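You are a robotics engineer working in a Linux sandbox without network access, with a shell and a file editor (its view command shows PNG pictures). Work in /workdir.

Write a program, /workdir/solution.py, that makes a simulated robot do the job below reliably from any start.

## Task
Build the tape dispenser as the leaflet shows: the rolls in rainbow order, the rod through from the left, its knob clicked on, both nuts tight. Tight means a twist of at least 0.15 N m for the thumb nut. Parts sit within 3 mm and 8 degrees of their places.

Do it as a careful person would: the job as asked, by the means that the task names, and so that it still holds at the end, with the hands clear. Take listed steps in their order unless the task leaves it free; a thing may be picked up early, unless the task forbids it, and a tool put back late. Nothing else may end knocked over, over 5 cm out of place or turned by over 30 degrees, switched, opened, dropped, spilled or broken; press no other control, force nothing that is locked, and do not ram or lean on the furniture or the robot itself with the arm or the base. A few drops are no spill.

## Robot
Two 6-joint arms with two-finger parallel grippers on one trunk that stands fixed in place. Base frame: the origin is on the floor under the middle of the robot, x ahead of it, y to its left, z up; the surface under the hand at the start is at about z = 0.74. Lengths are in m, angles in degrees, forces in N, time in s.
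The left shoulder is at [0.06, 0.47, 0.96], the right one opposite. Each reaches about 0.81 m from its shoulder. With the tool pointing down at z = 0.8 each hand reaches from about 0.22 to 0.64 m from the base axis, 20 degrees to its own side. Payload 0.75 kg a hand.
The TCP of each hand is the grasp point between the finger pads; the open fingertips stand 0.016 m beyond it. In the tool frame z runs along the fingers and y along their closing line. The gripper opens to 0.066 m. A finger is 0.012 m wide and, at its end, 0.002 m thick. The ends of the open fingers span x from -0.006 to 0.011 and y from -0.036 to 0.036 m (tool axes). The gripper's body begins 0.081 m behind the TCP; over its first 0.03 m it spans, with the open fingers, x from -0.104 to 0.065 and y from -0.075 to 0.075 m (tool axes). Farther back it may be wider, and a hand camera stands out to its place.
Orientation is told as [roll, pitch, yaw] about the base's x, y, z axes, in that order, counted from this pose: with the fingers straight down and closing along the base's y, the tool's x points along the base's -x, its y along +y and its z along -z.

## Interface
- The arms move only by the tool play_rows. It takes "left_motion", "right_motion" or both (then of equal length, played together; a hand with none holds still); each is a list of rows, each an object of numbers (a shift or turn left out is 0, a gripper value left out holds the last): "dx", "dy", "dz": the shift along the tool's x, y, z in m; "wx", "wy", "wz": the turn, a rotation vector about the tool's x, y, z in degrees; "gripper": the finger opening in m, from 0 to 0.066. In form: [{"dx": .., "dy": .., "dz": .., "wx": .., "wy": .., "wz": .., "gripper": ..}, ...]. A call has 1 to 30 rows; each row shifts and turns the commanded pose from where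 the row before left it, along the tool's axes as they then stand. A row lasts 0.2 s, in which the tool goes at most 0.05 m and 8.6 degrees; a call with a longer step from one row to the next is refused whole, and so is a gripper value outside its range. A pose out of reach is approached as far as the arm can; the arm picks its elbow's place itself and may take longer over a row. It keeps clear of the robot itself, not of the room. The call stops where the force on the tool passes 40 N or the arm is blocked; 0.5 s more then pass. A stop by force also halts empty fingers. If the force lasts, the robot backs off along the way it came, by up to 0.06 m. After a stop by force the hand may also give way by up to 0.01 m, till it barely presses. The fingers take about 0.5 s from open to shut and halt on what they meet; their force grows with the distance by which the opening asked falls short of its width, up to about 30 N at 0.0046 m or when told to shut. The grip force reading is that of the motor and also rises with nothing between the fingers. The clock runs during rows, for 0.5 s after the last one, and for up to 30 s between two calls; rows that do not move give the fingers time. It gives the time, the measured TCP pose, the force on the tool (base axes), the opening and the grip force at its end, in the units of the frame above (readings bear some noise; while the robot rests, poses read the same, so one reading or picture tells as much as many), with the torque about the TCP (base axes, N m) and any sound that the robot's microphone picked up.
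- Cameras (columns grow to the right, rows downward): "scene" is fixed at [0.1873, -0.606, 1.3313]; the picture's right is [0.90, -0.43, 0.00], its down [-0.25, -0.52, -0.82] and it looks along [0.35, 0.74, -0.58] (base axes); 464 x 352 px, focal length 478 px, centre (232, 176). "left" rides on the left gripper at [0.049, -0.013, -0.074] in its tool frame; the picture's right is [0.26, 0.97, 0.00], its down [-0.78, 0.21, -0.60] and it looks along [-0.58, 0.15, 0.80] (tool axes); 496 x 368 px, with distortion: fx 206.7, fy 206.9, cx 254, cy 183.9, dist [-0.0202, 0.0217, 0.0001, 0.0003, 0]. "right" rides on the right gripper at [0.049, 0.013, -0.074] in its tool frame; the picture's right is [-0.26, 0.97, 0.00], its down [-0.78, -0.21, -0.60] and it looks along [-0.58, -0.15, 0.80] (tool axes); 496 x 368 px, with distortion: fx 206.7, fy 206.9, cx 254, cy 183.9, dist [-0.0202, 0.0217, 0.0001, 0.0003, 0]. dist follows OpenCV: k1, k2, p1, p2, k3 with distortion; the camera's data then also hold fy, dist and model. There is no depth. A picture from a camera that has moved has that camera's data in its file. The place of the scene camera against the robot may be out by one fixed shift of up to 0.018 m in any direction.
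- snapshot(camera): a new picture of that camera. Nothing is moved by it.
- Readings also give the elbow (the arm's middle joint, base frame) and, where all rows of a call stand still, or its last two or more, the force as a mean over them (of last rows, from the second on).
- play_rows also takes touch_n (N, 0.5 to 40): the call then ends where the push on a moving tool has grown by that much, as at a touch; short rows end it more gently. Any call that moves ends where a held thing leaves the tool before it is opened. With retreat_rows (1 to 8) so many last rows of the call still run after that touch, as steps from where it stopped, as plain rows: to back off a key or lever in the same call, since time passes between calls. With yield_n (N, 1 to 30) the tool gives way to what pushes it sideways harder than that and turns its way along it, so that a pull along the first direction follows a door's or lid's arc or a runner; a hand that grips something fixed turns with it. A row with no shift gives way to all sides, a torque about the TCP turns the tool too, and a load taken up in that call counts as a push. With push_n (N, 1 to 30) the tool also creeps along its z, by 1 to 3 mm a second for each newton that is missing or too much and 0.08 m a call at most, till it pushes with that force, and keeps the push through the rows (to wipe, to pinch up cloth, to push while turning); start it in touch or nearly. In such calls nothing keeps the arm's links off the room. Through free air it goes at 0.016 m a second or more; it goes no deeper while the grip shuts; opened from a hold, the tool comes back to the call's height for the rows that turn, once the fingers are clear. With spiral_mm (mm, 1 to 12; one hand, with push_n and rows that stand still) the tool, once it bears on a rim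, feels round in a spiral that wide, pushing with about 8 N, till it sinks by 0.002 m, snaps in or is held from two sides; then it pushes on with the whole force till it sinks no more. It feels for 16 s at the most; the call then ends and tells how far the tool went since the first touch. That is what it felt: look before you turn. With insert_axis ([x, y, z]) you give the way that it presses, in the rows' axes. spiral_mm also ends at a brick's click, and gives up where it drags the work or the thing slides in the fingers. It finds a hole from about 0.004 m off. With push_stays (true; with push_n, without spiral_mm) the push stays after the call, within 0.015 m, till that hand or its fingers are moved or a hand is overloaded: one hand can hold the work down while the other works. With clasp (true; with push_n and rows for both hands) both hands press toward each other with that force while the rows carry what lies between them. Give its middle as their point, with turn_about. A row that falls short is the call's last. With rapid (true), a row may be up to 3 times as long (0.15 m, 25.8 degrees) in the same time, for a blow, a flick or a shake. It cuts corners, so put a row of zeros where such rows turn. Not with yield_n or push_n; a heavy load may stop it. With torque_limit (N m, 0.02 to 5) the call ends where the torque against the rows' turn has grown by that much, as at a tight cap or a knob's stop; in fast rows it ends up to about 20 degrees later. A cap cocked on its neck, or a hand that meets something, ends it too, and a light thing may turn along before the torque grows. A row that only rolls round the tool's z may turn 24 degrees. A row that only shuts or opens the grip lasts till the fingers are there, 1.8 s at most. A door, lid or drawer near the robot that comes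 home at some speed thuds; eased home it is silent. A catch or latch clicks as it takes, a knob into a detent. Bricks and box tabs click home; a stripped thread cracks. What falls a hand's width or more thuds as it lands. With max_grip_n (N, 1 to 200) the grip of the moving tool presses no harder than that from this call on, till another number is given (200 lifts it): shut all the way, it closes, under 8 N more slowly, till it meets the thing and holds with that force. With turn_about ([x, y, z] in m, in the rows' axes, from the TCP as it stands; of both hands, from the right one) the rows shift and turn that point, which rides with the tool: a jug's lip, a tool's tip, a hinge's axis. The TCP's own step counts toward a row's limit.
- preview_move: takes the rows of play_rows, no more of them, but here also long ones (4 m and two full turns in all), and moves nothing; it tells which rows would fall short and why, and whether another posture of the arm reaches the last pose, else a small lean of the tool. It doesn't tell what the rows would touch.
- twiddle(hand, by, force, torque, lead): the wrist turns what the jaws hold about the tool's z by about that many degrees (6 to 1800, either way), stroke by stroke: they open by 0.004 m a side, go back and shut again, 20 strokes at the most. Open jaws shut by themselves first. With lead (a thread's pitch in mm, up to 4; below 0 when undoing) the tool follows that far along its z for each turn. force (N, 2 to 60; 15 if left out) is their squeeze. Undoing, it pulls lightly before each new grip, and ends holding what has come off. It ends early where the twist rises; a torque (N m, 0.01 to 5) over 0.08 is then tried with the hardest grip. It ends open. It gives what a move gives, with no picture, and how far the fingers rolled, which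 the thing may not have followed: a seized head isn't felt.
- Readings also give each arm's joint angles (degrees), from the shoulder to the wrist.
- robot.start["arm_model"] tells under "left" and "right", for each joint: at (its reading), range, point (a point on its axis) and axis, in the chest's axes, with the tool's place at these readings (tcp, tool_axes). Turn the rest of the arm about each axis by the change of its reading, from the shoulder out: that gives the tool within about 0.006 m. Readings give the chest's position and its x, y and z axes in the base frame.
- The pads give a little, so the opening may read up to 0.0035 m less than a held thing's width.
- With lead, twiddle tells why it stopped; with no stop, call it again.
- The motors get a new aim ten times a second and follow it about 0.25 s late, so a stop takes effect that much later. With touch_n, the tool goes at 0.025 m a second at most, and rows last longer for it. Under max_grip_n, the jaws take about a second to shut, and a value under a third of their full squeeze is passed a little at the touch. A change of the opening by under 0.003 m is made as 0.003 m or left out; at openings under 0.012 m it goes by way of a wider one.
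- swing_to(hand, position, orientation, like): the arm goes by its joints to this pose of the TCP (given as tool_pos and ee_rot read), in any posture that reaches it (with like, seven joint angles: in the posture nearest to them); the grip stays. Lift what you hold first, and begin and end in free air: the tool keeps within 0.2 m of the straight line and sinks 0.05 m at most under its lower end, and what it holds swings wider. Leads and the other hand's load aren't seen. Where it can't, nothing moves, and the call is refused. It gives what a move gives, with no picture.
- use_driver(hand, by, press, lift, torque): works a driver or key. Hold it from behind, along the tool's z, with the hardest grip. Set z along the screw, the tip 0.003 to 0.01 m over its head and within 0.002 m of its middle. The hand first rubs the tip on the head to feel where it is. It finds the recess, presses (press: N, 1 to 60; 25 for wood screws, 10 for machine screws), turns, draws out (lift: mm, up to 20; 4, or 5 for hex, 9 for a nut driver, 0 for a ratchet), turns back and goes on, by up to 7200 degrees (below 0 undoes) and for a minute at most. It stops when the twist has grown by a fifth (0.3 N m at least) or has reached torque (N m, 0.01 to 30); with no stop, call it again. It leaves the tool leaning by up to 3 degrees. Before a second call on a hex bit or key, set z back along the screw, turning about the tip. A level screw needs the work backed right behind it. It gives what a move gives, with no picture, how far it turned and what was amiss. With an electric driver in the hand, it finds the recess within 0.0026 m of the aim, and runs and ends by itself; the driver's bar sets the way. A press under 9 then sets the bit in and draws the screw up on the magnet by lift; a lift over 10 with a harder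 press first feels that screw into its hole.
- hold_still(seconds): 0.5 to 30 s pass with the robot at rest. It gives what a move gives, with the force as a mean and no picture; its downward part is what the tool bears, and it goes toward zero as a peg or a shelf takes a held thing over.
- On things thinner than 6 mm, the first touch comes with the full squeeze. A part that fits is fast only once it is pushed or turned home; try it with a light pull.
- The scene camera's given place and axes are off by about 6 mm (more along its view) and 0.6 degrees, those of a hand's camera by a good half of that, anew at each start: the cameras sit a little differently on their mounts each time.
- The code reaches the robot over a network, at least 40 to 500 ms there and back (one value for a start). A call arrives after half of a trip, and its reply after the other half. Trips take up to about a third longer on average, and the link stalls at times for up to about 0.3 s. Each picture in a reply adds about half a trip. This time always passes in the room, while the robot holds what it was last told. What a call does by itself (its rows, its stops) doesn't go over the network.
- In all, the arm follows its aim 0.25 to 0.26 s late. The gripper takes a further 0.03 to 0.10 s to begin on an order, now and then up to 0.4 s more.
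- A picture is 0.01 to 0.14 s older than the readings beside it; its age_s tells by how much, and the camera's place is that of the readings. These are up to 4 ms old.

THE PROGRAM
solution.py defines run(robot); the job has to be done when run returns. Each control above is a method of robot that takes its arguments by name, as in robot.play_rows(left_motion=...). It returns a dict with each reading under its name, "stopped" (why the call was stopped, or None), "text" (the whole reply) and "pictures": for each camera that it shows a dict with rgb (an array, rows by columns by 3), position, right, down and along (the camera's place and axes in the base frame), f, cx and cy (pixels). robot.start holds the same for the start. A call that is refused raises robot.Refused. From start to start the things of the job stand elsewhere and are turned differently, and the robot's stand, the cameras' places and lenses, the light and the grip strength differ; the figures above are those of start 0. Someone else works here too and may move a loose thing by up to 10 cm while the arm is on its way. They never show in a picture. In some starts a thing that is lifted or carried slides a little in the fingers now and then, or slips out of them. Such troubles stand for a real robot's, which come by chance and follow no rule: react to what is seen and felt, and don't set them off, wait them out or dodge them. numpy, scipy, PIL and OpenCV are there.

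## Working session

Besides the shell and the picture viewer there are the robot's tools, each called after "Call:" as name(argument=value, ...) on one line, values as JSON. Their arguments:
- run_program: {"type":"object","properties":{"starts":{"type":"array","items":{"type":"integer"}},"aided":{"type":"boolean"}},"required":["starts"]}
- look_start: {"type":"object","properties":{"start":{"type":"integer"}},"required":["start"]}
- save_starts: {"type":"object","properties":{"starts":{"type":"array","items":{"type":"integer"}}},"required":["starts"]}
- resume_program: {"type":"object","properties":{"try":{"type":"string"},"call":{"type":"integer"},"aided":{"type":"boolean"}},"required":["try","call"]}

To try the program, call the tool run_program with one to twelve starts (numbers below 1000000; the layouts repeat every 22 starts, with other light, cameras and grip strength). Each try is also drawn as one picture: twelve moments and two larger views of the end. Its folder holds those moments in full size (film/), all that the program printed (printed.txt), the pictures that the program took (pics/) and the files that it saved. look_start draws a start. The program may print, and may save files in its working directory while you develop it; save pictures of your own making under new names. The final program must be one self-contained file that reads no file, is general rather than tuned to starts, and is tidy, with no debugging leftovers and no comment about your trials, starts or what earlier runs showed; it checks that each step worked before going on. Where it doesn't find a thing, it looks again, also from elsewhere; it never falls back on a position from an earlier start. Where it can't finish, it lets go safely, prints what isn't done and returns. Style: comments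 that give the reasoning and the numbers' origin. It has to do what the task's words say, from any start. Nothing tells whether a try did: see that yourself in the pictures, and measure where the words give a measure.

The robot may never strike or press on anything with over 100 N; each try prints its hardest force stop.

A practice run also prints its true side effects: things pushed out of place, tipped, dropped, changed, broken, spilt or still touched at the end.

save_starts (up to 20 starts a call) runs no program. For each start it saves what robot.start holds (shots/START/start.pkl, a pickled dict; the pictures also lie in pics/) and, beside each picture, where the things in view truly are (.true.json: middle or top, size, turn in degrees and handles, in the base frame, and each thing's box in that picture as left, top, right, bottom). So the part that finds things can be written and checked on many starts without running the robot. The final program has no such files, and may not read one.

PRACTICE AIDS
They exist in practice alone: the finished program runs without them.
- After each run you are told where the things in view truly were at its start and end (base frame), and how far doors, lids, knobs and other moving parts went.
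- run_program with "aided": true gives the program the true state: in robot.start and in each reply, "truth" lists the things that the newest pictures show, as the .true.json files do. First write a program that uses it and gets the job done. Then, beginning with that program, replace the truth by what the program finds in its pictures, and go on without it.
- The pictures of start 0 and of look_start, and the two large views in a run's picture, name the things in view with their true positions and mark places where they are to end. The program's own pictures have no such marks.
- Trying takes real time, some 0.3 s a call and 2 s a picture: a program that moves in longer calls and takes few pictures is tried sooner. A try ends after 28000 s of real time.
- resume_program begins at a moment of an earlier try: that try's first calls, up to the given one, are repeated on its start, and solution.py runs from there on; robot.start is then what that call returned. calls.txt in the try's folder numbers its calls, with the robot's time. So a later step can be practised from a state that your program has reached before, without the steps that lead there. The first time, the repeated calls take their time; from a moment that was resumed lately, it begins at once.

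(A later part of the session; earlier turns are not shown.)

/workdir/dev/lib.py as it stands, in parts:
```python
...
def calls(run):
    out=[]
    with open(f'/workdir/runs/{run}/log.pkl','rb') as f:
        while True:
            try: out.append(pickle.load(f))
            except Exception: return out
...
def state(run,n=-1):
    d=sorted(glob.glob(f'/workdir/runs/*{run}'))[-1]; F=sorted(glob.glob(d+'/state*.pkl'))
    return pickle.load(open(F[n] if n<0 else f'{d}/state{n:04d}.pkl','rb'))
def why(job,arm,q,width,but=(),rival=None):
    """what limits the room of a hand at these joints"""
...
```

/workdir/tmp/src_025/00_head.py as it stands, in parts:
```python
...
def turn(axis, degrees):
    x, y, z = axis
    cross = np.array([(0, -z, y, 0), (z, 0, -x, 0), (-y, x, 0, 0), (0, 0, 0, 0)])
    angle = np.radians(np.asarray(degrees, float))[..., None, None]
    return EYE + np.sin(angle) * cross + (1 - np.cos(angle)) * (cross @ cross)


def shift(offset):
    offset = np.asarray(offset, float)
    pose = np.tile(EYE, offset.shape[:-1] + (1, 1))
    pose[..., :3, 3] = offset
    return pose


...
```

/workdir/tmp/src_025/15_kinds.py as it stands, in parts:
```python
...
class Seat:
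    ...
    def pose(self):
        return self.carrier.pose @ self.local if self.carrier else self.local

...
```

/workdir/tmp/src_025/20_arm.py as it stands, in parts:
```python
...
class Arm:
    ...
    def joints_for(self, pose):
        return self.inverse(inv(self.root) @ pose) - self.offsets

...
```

View /workdir/tmp/a.png

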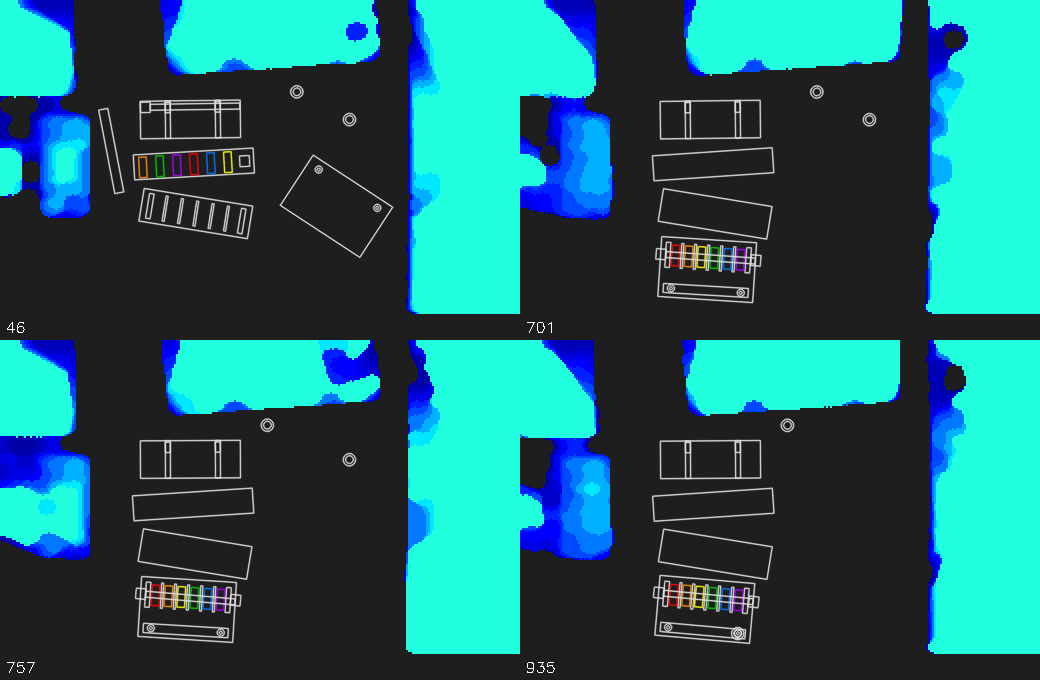

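```bash
cd /workdir && sed -n 54,226p src/40_plan.py; cat src/47_station.py
```

```text
def holds(kind, pose, taking=False):
    """All tool poses from above that hold a thing lying so, with the number of each one's grasp and a cost for leaning."""
    grasps = GRASPS[kind]
    tools = combine(pose, SYMMETRY[kind], grasps.closings if taking else grasps.poses)
    numbers = np.arange(len(tools)) % len(grasps.poses)
    able = (tilt_of(tools) < STEEPEST) & (np.abs(tools[:, 2, 1]) < 0.6) & (abs(pose[2, 0]) >= 0.75 * grasps.flat[numbers])
    return tools[able], numbers[able], lean_cost(tools[able])


def released(kind, seat):
    """Where a thing is let go: plates slide the last bit, which leaves the fingers room beside the rolls."""
    return mm(z=4 if kind in PLATES else 0.5) @ seat.pose


def least_by(numbers, costs, count):
    """The least cost (last axis) for each number below count."""
    return np.stack([costs[..., numbers == k].min(-1, initial=UNABLE) for k in range(count)], -1)


class Planner:
    """Chooses grasps, ways and places to look from. It moves nothing."""

    def __init__(self, world):
        self.world = world
        self.arms = world.arms

    def other(self, arm):
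        return self.arms[arm is self.arms[0]]

    def standing(self, but=()):
        """Solids of the things that no hand holds, but for some and what rides on them."""
        return [(thing.shape, thing.pose) for thing in self.world.things
                if not {thing, thing.parent} & {*but, *self.arms}]

    def room(self, arm, joints, width, but=(), rival=(), loaded=False):
        """The room around a hand for each row of joints, in mm as they count for a finger, up to 10: to known things, and to clutter.

        The hand's body swings farther and is known less well, so it needs more. The robot itself
        keeps its arms apart, so the rival's solids need the most.
        """
        solids, obstacles = arm.solids(joints, width), self.standing(but) + [(BEAM, EYE)]
        fine = solids[:2] + [(thing.shape, solids[2][1] @ thing.local)
                             for thing in self.world.things if loaded and thing.parent is arm]
        rooms, heights = [gaps(fine, obstacles, 10 * MM), gaps(solids[2:], obstacles, 25 * MM) / 2.5], []
        if rival:
            rooms.append((gaps(fine + solids[2:], rival, 45 * MM) - 15 * MM) / 3)
        for group, floor, share in ((fine, TABLE - 6 * MM, 1), (solids[2:], TABLE, 0.4)):
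            points = np.hstack([carry(poses, hull.points[::3]) for shape, poses in group for hull in shape.hulls])
            rooms.append((points[..., 2].min(1) - floor) * share)
            heights.append((points[..., 2] - self.world.clutter.height(points)).min(1))
        # The clutter's heights are upper bounds, so reaching into them is costly but not ruled out.
        return np.array([np.min(rooms, 0) / MM, np.interp(np.min(heights, 0) / MM, (-40, 0, 12), (1.2, 4, 10))])

    def price(self, arm, tools, widths, costs=0.0, run_up=None, **around):
        """The cost of putting the tool in each pose with its fingers so wide, perhaps after a straight run-up."""
        joints = arm.joints_for(tools)
        passed = [joints] if run_up is None else arm.joints_for(shift(np.outer(np.linspace(0, 1, 5), run_up))[:, None] @ tools)
        costs = costs + posture_cost(np.array(passed)).max(0)
        able = np.flatnonzero(costs < UNABLE)
        if len(able):
            room, over = self.room(arm, joints[able], np.broadcast_to(widths, costs.shape)[able], **around)
            costs[able] += UNABLE * (room < 0.3) + (np.maximum(6 - room, 0) / 2.2) ** 2 + (np.maximum(7 - over, 0) / 1.5) ** 2
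        return costs

    def handling(self, arm, thing, pose, taking, wanted=None, run_up=50 * MM * Z):
        """For each grasp: the cost of the best tool pose for taking a thing that lies so, or for putting it so, and that pose."""
        grasps = GRASPS[thing.kind]
        tools, numbers, costs = holds(thing.kind, pose, taking)
        if wanted is not None:
            costs[~wanted[numbers]] = UNABLE
        costs = self.price(arm, tools, grasps.widths[numbers] + (PLAY if taking else PLAY / 3), costs, run_up, but=[thing])
        best = np.tile(EYE, (len(grasps.poses), 1, 1))
        for row in np.argsort(-costs):
            best[numbers[row]] = tools[row]
        return least_by(numbers, costs, len(grasps.poses)), best

    def rough(self, arm, kind, local, carriers):
        """The same from reach alone, for a thing that rides on each of a stack of level carriers."""
        tools, numbers, costs = holds(kind, local)
        wrists = carry(inv(arm.root) @ carriers, tools[:, :3, 3] - HAND * tools[:, :3, 2])
        costs = costs + stretch_cost(*arm.reach(wrists)[1:])
        # How far the low parts of the hand reach back toward the beam depends on the carrier's heading alone.
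        hand = np.hstack([carry(tools, np.vstack([hull.corners for hull in arm.palm.hulls])),
                          carry(tools, mm(0, (-40, 40), -45)[:, :3, 3])])
        headings, which = np.unique(carriers[:, 0, :3], axis=0, return_inverse=True)
        back = np.where(hand[..., 2:] + carriers[0, 2, 3] < BEAM_Z * MM, hand @ headings.T, np.inf).min(1).T[which]
        costs = costs + UNABLE * (carriers[:, :1, 3] + back < (BEAM_X + 10) * MM)
        return least_by(numbers, costs, len(GRASPS[kind].poses))

    def takes(self, thing):
        """For each arm, the cost and the tool pose of each grasp. After mishaps, chance brings other grasps to the fore."""
        takes = {arm: self.handling(arm, thing, thing.pose, True) for arm in self.arms}
        return {arm: (costs + self.world.random.uniform(0, 2 * max(thing.mishaps - 1, 0), len(costs)), tools)
                for arm, (costs, tools) in takes.items()}

    def puts(self, thing, seat):
        """For each arm that may fill a seat on the base, the cost of doing so with each grasp."""
        puts, run_up = {}, seat.run_up(thing.kind)
        for arm in self.arms:
            puts[arm] = self.handling(arm, thing, released(thing.kind, seat), False, run_up=run_up)[0] + GRASPS[thing.kind].costs
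            if thing.kind == "rod":
                puts[arm] += self.handling(arm, thing, shift(run_up) @ seat.pose, False)[0]
            if thing.kind == "knob":  # the other hand has to back the rod
                rod = self.world.all("rod")[0]
                puts[arm] += self.nudging(self.other(arm), rod, rod.pose).min()
        return puts

    def nudging(self, arm, rod, home, rival=()):
        """The cost of each way to push the rod home from where it lies."""
        tools = home @ NUDGES
        costs = (tilt_of(tools) / 55) ** 2 + UNABLE * (tilt_of(tools) > STEEPEST)
        return self.price(arm, tools, 0, costs, (rod.pose @ mm(-15) - home)[:3, 3], but=[rod], rival=rival)

    def pairing(self, things, seats):
        """Which of some like parts goes to which seat next.

        The hardest pair comes first, while there are still free seats in which to hand it over.
        """
        takes, puts = [self.takes(thing) for thing in things], [self.puts(things[0], seat) for seat in seats]
        costs = np.array([[min(min((take[arm][0] + put[arm]).min() for arm in put),
                               2 * DETOUR + min(take[arm][0].min() for arm in put) + min(each.min() for each in put.values()))
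                           for put in puts] for take in takes])
        row, column = max(zip(*linear_sum_assignment(costs)), key=lambda pair: costs[pair] * (costs[pair] < UNABLE))
        return things[row], seats[column]

    def transfer(self, thing, seat):
        """The next carry of a thing toward its seat.

        Returns the whole cost, the arm, the tool's pose on the thing, its width there, and where to put it.
        That is None if the thing can be taken but not set down squarely.
        """
        grasps, takes, puts = GRASPS[thing.kind], self.takes(thing), self.puts(thing, seat)

        def cheapest(onward, place):
            arm = min(onward, key=lambda arm: (takes[arm][0] + onward[arm]).min())
            costs = takes[arm][0] + onward[arm]
            return costs.min(), arm, takes[arm][1][costs.argmin()], grasps.widths[costs.argmin()], place

        best = cheapest(puts, seat)
        if best[0] < min(take[0].min() for take in takes.values()) + min(put.min() for put in puts.values()) + DETOUR + 1:
            return best
        places, guesses = self.stopovers(thing), []
        for place in places:
            there = {arm: self.rough(arm, thing.kind, place.pose, EYE[None])[0] for arm in self.arms}
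            guesses.append(min((takes[arm][0] + there[arm]).min() for arm in takes)
                           + min((there[arm] + puts[arm]).min() for arm in puts) + DETOUR)
        order = np.argsort(guesses)
        for k in [k for k in order if places[k].carrier][:8] + [k for k in order if not places[k].carrier][:12]:
            if guesses[k] < min(best[0] - 1, UNABLE):
                pose = places[k].pose
                later = min((self.handling(arm, thing, pose, True, puts[arm] < UNABLE)[0] + puts[arm]).min() for arm in puts)
                first = {arm: self.handling(arm, thing, pose, False, takes[arm][0] < UNABLE)[0] + later + DETOUR
                         for arm in takes}
                best = min(best, cheapest(first, places[k]), key=lambda option: option[0])
        return best if best[0] < UNABLE else cheapest(dict.fromkeys(self.arms, min(put.min() for put in puts.values())), None)

    def setting(self, thing, places):
        """The cheapest of some places for a thing as it is held: the cost, the place, and the turn of its symmetry."""
        arm, turns = thing.parent, combine(SYMMETRY[thing.kind])
        tools = combine([released(thing.kind, place) for place in places], inv(thing.local @ turns))
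        costs = self.price(arm, tools, arm.width + PLAY / 3, lean_cost(tools), places[0].run_up(thing.kind), but=[thing])
        return costs.min(), places[costs.argmin() // len(turns)], turns[costs.argmin() % len(turns)]

    def stopovers(self, thing):
        """Where a thing can wait for another grasp: on the mat, where plates and rolls have to lie flat, or those in free seats."""
        thin = thing.kind in PLATES + ["roll"]
        poses = self.free_spots(thing, RESTS[thing.kind][:1 if thin else None], np.arange(0, 360, 360 if thing.kind == "roll" else 20))
        return thin * free_seats(self.world, thing.kind) + [Seat(None, pose) for pose in self.world.random.permutation(poses)[:400]]

    def free_spots(self, thing, rests, yaws, margin=0.025):
        """Poses for a thing on the bare mat, with a margin to everything else."""
        x, y = np.mgrid[0.24:0.62:0.03, -0.3:0.3:0.03].reshape(2, -1)
        poses = combine(shift(np.c_[x, y, 0 * x + TABLE]), turn(Z, yaws), rests)
# ---------------------------------------------------------------------------- where to build

NEAREST_STUD = 0.238  # any nearer, and open jaws that turn over it would meet the robot's beam


class Station:
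    """Chooses where the base is to stand, and the way to slide it there.

    The rod needs 0.2 m of free run before one end and the knob a hand at the other, so the base
    can seldom stay as it lies. Its poses are a grid of 10 mm and 10 degrees through the present one.
    """

    STEP = np.array([0.01, 0.01, 10])

    def __init__(self, planner):
        self.planner, self.world, self.arms = planner, planner.world, planner.arms
        self.base = self.world.all("base")[0]
        pose = self.base.pose
        here = np.r_[pose[:2, 3], np.degrees(np.arctan2(pose[1, 0], pose[0, 0]))]
        low, high = (np.rint((np.r_[corner, here[2]] - here) / self.STEP).astype(int) for corner in ((0.24, -0.3), (0.54, 0.16)))
        low, high = np.minimum(low, (0, 0, -24)), np.maximum(high, (0, 0, 24))
        self.numbers = np.arange(np.prod(high - low + 1), dtype=np.int32).reshape(high - low + 1)
        self.places = here + (np.indices(self.numbers.shape).reshape(3, -1).T + low) * self.STEP
        self.start = self.numbers[tuple(-low)]
        others = Clutter(tops_of([thing for thing in self.world.things if self.base not in (thing, thing.parent)]))
        outline = np.unique(self.base.shape.hulls[0].points * (1, 1, 0), axis=0)
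        self.room, self.margin = np.zeros((2, len(self.places)))
        for part in np.array_split(self.numbers.ravel(), 40):
            points = carry(self.poses(self.places[part]), outline)
            self.room[part], self.margin[part] = (each.distance(points).min(1) / MM for each in (others, self.world.clutter))
            self.room[part] = np.minimum(self.room[part], points[..., 0].min(1) / MM - BEAM_X + 15)

    @staticmethod
    def poses(places):
        return shift(np.insert(places[:, :2], 2, TABLE, 1)) @ turn(Z, places[:, 2])

    def ways(self):
        """The cost of sliding the base to each pose, and the pose that comes before it on the way."""
        toll = 1 + (np.maximum(22 - self.room, 0) / 5) ** 2 + (np.maximum(12 - self.margin, 0) / 4) ** 2
        toll[self.room < min(self.room[self.start], 7)] = UNABLE
        for part in np.array_split(np.flatnonzero(toll < UNABLE), 8):
            toll[part] += np.min([self.planner.rough(arm, "base", EYE, self.poses(self.places[part])).min(1) for arm in self.arms], 0)
        links = []
        for step in list(itertools.product((-1, 0, 1), repeat=3))[:13]:
            a, b = (self.numbers[tuple(slice(k * side > 0, -1 if k * side < 0 else None) for k in step)].ravel() for side in (1, -1))
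            free = toll[a] + toll[b] < UNABLE
            links.append(((toll[a] + toll[b])[free] / 2 * norm(np.array(step) * (1, 1, 1.5)), a[free], b[free]))
        costs, a, b = (np.concatenate(each) for each in zip(*links))
        return csgraph.dijkstra(csr_matrix((costs, (a, b)), (len(toll),) * 2), False, self.start, True)

    @cached_property
    def takes(self):
        """The cost of each grasp on each part as it lies now."""
        return {(arm, thing): np.minimum(self.planner.handling(arm, thing, thing.pose, True)[0], 30)
                for arm in self.arms for thing in self.world.things if thing.kind not in CARRIERS}

    def effort(self, bases):
        """A rough cost of all the work with the base in each of these poses."""
        world, planner, takes = self.world, self.planner, self.takes

        def puts(kind, local):
            return {arm: planner.rough(arm, kind, local, bases) + GRASPS[kind].costs for arm in self.arms}

        def fitting(thing, put, detour=DETOUR + 2):
            take = min(takes[arm, thing].min() for arm in self.arms)
            return np.min([np.minimum((takes[arm, thing] + put[arm]).min(1), take + detour + put[arm].min(1)) for arm in put], 0)

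        def handover(put):
            return sum(each.min(-1) for each in put.values())

        total = sum(fitting(roll, puts("roll", SEATS["roll", "base"][roll.number])) for roll in world.all("roll"))
        total += sum(fitting(bar, puts("bar", SEATS["bar", "base"][0])) for bar in world.all("bar"))
        for kind in PLATES:
            plates = sorted(world.all(kind), key=lambda plate: plate.pose[1, 3])
            slots = [puts(kind, local) for local in SEATS[kind, "base"]]
            shared = min((sum(takes[arm, plate].min() for arm in self.arms) for plate in plates), default=UNABLE)
            detour = DETOUR + np.minimum(shared, np.min([handover(slot) for slot in slots], 0))
            total += np.min([sum(fitting(*pair, detour) for pair in zip(plates[::way], slots)) for way in (1, -1)], 0)
        # The rod and the knob are pressed together between the two hands.
        home, out = (puts("rod", SEATS["rod", "base"][0] @ mm(x)) for x in (0, RUN_UP["rod"]))
        knob = puts("knob", SEATS["knob", "base"][0])
        total += np.min([fitting(world.all("rod")[0], {first: 2 * home[first] + out[first]})
                         + fitting(world.all("knob")[0], {second: 2 * knob[second]})
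                         for first, second in itertools.permutations(self.arms)], 0)
        for wrists in np.swapaxes(carry(bases, SEATS["nut", "base"][:, :3, 3] + (HAND + FINGERTIP * MM) * Z), 0, 1):
            total += 3 * np.min([stretch_cost(*arm.reach(carry(inv(arm.root), wrists))[1:]) for arm in self.arms], 0)
            total += (np.maximum(NEAREST_STUD + 0.022 - wrists[:, 0], 0) / 0.007) ** 2
        # The rod passes over the racks, which are empty by then.
        heights = np.maximum(tops_of(world.all("rest", "bar", "knob")), world.clutter.heights)
        run = carry(bases, mm(np.r_[-310:-100:15, 100:150:15], AXIS_Y)[:, :3, 3])
        return total + (np.maximum(40 - Clutter(heights * (heights > 18)).distance(run).min(1) / MM, 0) / 5) ** 2

    def best_way(self, goal=None):
        """Poses along the way to the best place, or to the given one."""
        costs, before = self.ways()
        able = np.flatnonzero(np.isfinite(costs))
        if goal is None:
            able = able[(self.room[able] > 10) & (self.margin[able] > 4)]
            able = np.r_[self.start, self.world.random.permutation(able)[:6000]]
            effort = np.concatenate([self.effort(self.poses(self.places[part])) for part in np.array_split(able, len(able) // 800 + 1)])
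            scores = effort + costs[able] / 50 + (np.maximum(25 - self.room[able], 0) / 8) ** 2 + DETOUR * (able != self.start)
            trace("station", self.places[able[scores.argmin()]], "effort", effort[scores.argmin()], "way", costs[able[scores.argmin()]])
        else:
            poses = self.poses(self.places[able])
            scores = norm(poses[:, :3, 3] - goal[:3, 3]) / MM + angle_between(poses, goal) + costs[able] / 1000
        way = [able[scores.argmin()]]
        while way[0] != self.start:
            way.insert(0, before[way[0]])
        return self.poses(gaussian_filter1d(np.repeat(self.places[[way[0], *way, way[-1]]], 3, 0), 3, 0, mode="nearest"))
```

```bash
cd /workdir && python - <<'E'
import sys; sys.path.insert(0,'/workdir/dev')
from lib import *
J=state('025_start66',935); W=J.world; t=[t for t in W.all('nut') if not t.fast][0]
for a in W.arms:
    b=np.degrees(np.arctan2(*(t.pose[:3,3]-a.shoulder)[1::-1]))
    for lean in (40,45,50,55,60,65):
        for f in (0,1):
            tool=shift(t.pose[:3,3])@mm(z=2.5)@turn(Z,b)@turn(Y,-lean)@mm(z=-3)@PINCH[f]
            print(a.name[0],lean,f,why(J,a,a.joints_for(tool),.033,[t]))
print(HAND)
for r,ns in (('025_start74',(753,766)),('025_start44',(580,)),('025_start55',(600,))):
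    L=calls(r); print(r,[(L[n]['r']['left_joint angles'],L[n]['r']['right_joint angles']) for n in ns])
E
R=025 W=170 ./q 44 560 630 | grep -v LOW;  R=025 W=170 ./q 55 585 650 | grep -v LOW; grep -h station runs/025_*/out.txt
```

```text
l 40 0 [38.6 82.7 11.4 -1.0 46.9 0.9] roll rack 5.5, rest 5.2
l 40 1 [38.6 83.0 11.4 -1.0 46.6 180.9] roll rack 0.5, rest 6.3, table 6.1
l 45 0 [38.6 83.9 11.4 -0.9 40.7 0.8] roll rack 3.8, rest 4.1, table 9.5
l 45 1 [38.6 84.2 11.4 -0.9 40.3 180.8] roll rack -3.0, rest 1.4, table 0.9
l 50 0 [38.6 85.3 11.4 -0.9 34.3 0.8] roll rack 3.7, rest 3.0, table 5.7
l 50 1 [38.6 85.6 11.4 -0.9 33.9 180.8] roll rack -5.9, rest -2.6, table -4.4
l 55 0 [38.6 86.7 11.4 -0.8 27.8 0.7] roll rack 2.9, rest 0.1, table 1.7
l 55 1 [38.6 87.2 11.4 -0.8 27.4 180.7] roll rack -7.6, rest -5.9, table -9.7
l 60 0 [38.6 83.0 22.1 -0.7 15.8 0.6] roll rack 0.7, rest -2.3, table -2.1
l 60 1 [38.6 82.0 25.1 -0.6 13.8 180.5] roll rack -8.8, rest -8.6, table -14.7
l 65 0 [38.6 80.6 30.4 0.3 5.0 -0.4] roll rack 0.7, rest -5.2, table -5.6
l 65 1 [38.6 80.5 31.6 0.8 3.9 179.1] roll rack -8.6, rest -0.9, table -19.3
r 40 0 [36.6 82.7 11.4 1.3 45.9 -0.6] 
r 40 1 [36.6 83.0 11.4 1.3 45.6 -180.6] table 5.6
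r 45 0 [36.6 83.9 11.4 1.3 39.7 -0.6] table 8.8
r 45 1 [36.6 84.3 11.4 1.3 39.3 -180.6] table 0.2
r 50 0 [36.6 79.2 23.7 1.3 27.1 -0.6] table 5.0
r 50 1 [36.6 77.6 27.8 1.3 24.6 -180.6] table -4.9
r 55 0 [36.6 75.1 35.2 1.2 14.7 -0.6] roll rack 9.8, table 1.5
r 55 1 [36.6 74.6 37.1 1.2 13.3 -180.6] roll rack 9.8, table -9.9
r 60 0 [36.6 73.7 41.3 1.1 5.0 -0.4] roll rack 9.8, table -2.1
r 60 1 [36.6 73.6 42.5 1.0 3.9 -180.3] roll rack 9.8, table -14.7
r 65 0 [36.6 73.6 45.1 -178.3 3.9 179.0] roll rack 9.8, table -5.6
r 65 1 [36.6 73.7 45.9 -178.3 4.8 -1.0] roll rack 9.8, table -19.3
0.1998
#562 feed 0 aim [0.0 0.0 0.0] start [1.0 0.8 -0.0]
#563 gone [-5.8 3.3 -1.3] [-11.7 -24.6 11.3]
#564 feed 1 aim [0.0 -0.0 0.0] start [0.6 0.2 -0.5]
#565 gone [-5.7 3.3 -1.6] [-11.1 -23.9 12.1]
#568 feed 2 aim [0.0 0.6 -0.0] start [-0.5 1.0 -0.0]
#569 gone [-6.5 4.7 -1.9] [-12.5 -24.9 12.2]
#579 feed 3 aim [0.0 -0.7 -0.6] start [-1.3 0.2 -0.4]
#580 gone [-7.3 1.7 -1.8] [-10.5 -19.0 9.4]
#581 squeeze 3 [4.0 2.0 -1.0] [-0.3 0.5 -0.0] [-7.4 -2.7 -0.8] [-0.2 0.1 -0.1]
#582 squeeze 5 [10.3 0.5 -0.2] [-0.3 0.4 -0.1] [-8.0 -3.2 -0.2] [0.1 0.5 -0.2]
#583 squeeze 7 [15.7 -3.8 1.4] [-0.3 0.4 -0.2] [-10.5 1.2 0.5] [0.2 0.6 -0.1]
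#584 squeeze 9 [21.6 -6.0 2.8] [-0.4 0.4 -0.1] [-15.6 1.2 -0.2] [0.2 0.8 -0.1]
#585 squeeze 11 [18.0 1.9 2.3] [-0.5 0.2 -0.1] [-17.1 -0.8 -0.6] [0.4 0.7 -0.1]
#586 squeeze 13 [21.4 -0.8 1.0] [-0.9 -0.1 -0.4] [-17.9 2.0 -0.9] [0.8 0.7 -0.1]
Looking again: the knob does not go home
#591 == STATE trouble t=1064 cpu=103 mem=230
#630 rests knob [-0.1 -2.2 0.9 -0.0 -0.3 -0.7]
#596 pushed to 0.7 of 1.0, seen [0.0 0.0 -0.0 -0.0 0.0 -0.0] [-10.1 10.4 3.8]
#600 feed 0 aim [0.0 0.0 0.0] start [-0.5 0.2 -0.2]
#601 gone [-9.4 0.1 0.0] [-9.5 -15.5 3.0]
#602 squeeze 3 [9.9 -5.5 -0.5] [-2.3 -0.8 0.9] [-7.5 -2.4 1.0] [0.7 -0.8 -0.1]
#603 squeeze 5 [17.8 -6.7 1.4] [-2.1 0.3 1.2] [-17.1 -10.2 1.5] [1.0 0.9 0.5]
#604 squeeze 7 [22.8 -8.3 1.3] [-2.3 1.0 1.5] [-18.6 -8.0 1.0] [1.2 1.3 0.8]
#605 squeeze 9 [21.2 -6.3 1.8] [-3.5 1.1 2.0] [-19.5 -5.5 4.7] [1.2 1.8 1.1]
#606 squeeze 11 [21.5 -3.4 4.4] [-5.5 2.2 2.8] [-20.3 -3.8 2.5] [3.3 1.7 1.4]
#607 squeeze 13 [34.4 -12.2 4.2] [-7.8 0.9 2.6] [-24.3 -6.1 3.9] [5.9 0.6 1.6]
Looking again: the knob does not go home
#612 == STATE trouble t=1129 cpu=109 mem=229
#625 pushed to 0.6 of 1.0, seen [0.0 0.0 0.0 0.0 -0.0 0.0] [-10.6 11.0 4.2]
#629 feed 0 aim [0.0 0.0 0.0] start [0.4 -0.2 0.0]
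#630 gone [-10.1 0.4 0.1] [-11.7 -14.9 1.9]
#631 squeeze 3 [4.1 0.8 0.2] [-1.3 -0.0 1.3] [-7.4 -2.2 0.5] [0.5 -0.1 0.7]
#632 squeeze 5 [20.0 -9.0 0.8] [-1.4 0.9 1.3] [-14.4 -8.6 1.7] [0.6 0.3 0.8]
#633 squeeze 7 [18.4 -3.8 2.0] [-2.0 1.7 1.5] [-17.1 -7.1 3.6] [0.5 0.9 0.9]
#634 squeeze 9 [26.2 -8.5 2.4] [-1.8 2.1 1.5] [-20.4 -6.3 3.8] [0.4 2.2 0.5]
 #635 play_rows {'heard': 'snap'}
#635 squeeze 11 [17.3 2.7 4.4] [-2.6 3.0 1.5] [-20.6 0.3 3.4] [1.0 2.9 0.7]
#644 rests knob [0.3 0.5 -0.1 0.0 -0.1 -0.2]
#46 station [   0.30    0.16  266.79] effort 19.47945097153516 way 64.95992132697596
#46 station [  0.31   0.06 -89.72] effort 29.898192821247584 way 41.26524124934861
#46 station [  0.30   0.04 -84.04] effort 21.15382730480718 way 26.31379302484948
#46 station [  0.32  -0.12 257.06] effort 31.514549078487672 way 24.721380182342337
#46 station [  0.30   0.15 -93.21] effort 15.033861284392147 way 50.30124643513707
#46 station [  0.31  -0.07 253.18] effort 36.96130356433415 way 33.482883115129155
#46 station [  0.27   0.03  89.88] effort 34.19453496662163 way 42.247523516053775
#46 station [   0.32   -0.16 -108.14] effort 50.352077961836606 way 12.82492081912996
#46 station [  0.26   0.16  90.47] effort 31.633984639447725 way 118.23658265310563
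#46 station [   0.32   -0.06 -114.48] effort 34.35525535118814 way 23.845285285246746
#46 station [  0.32  -0.08 249.56] effort 33.07630984508076 way 23.619259049017476
#46 station [  0.39  -0.23 -63.85] effort 29.809835221964875 way 10.957994889462952Traceback (most recent call last):
  File "<stdin>", line 12, in <module>
KeyError: 'left_joint angles'
```

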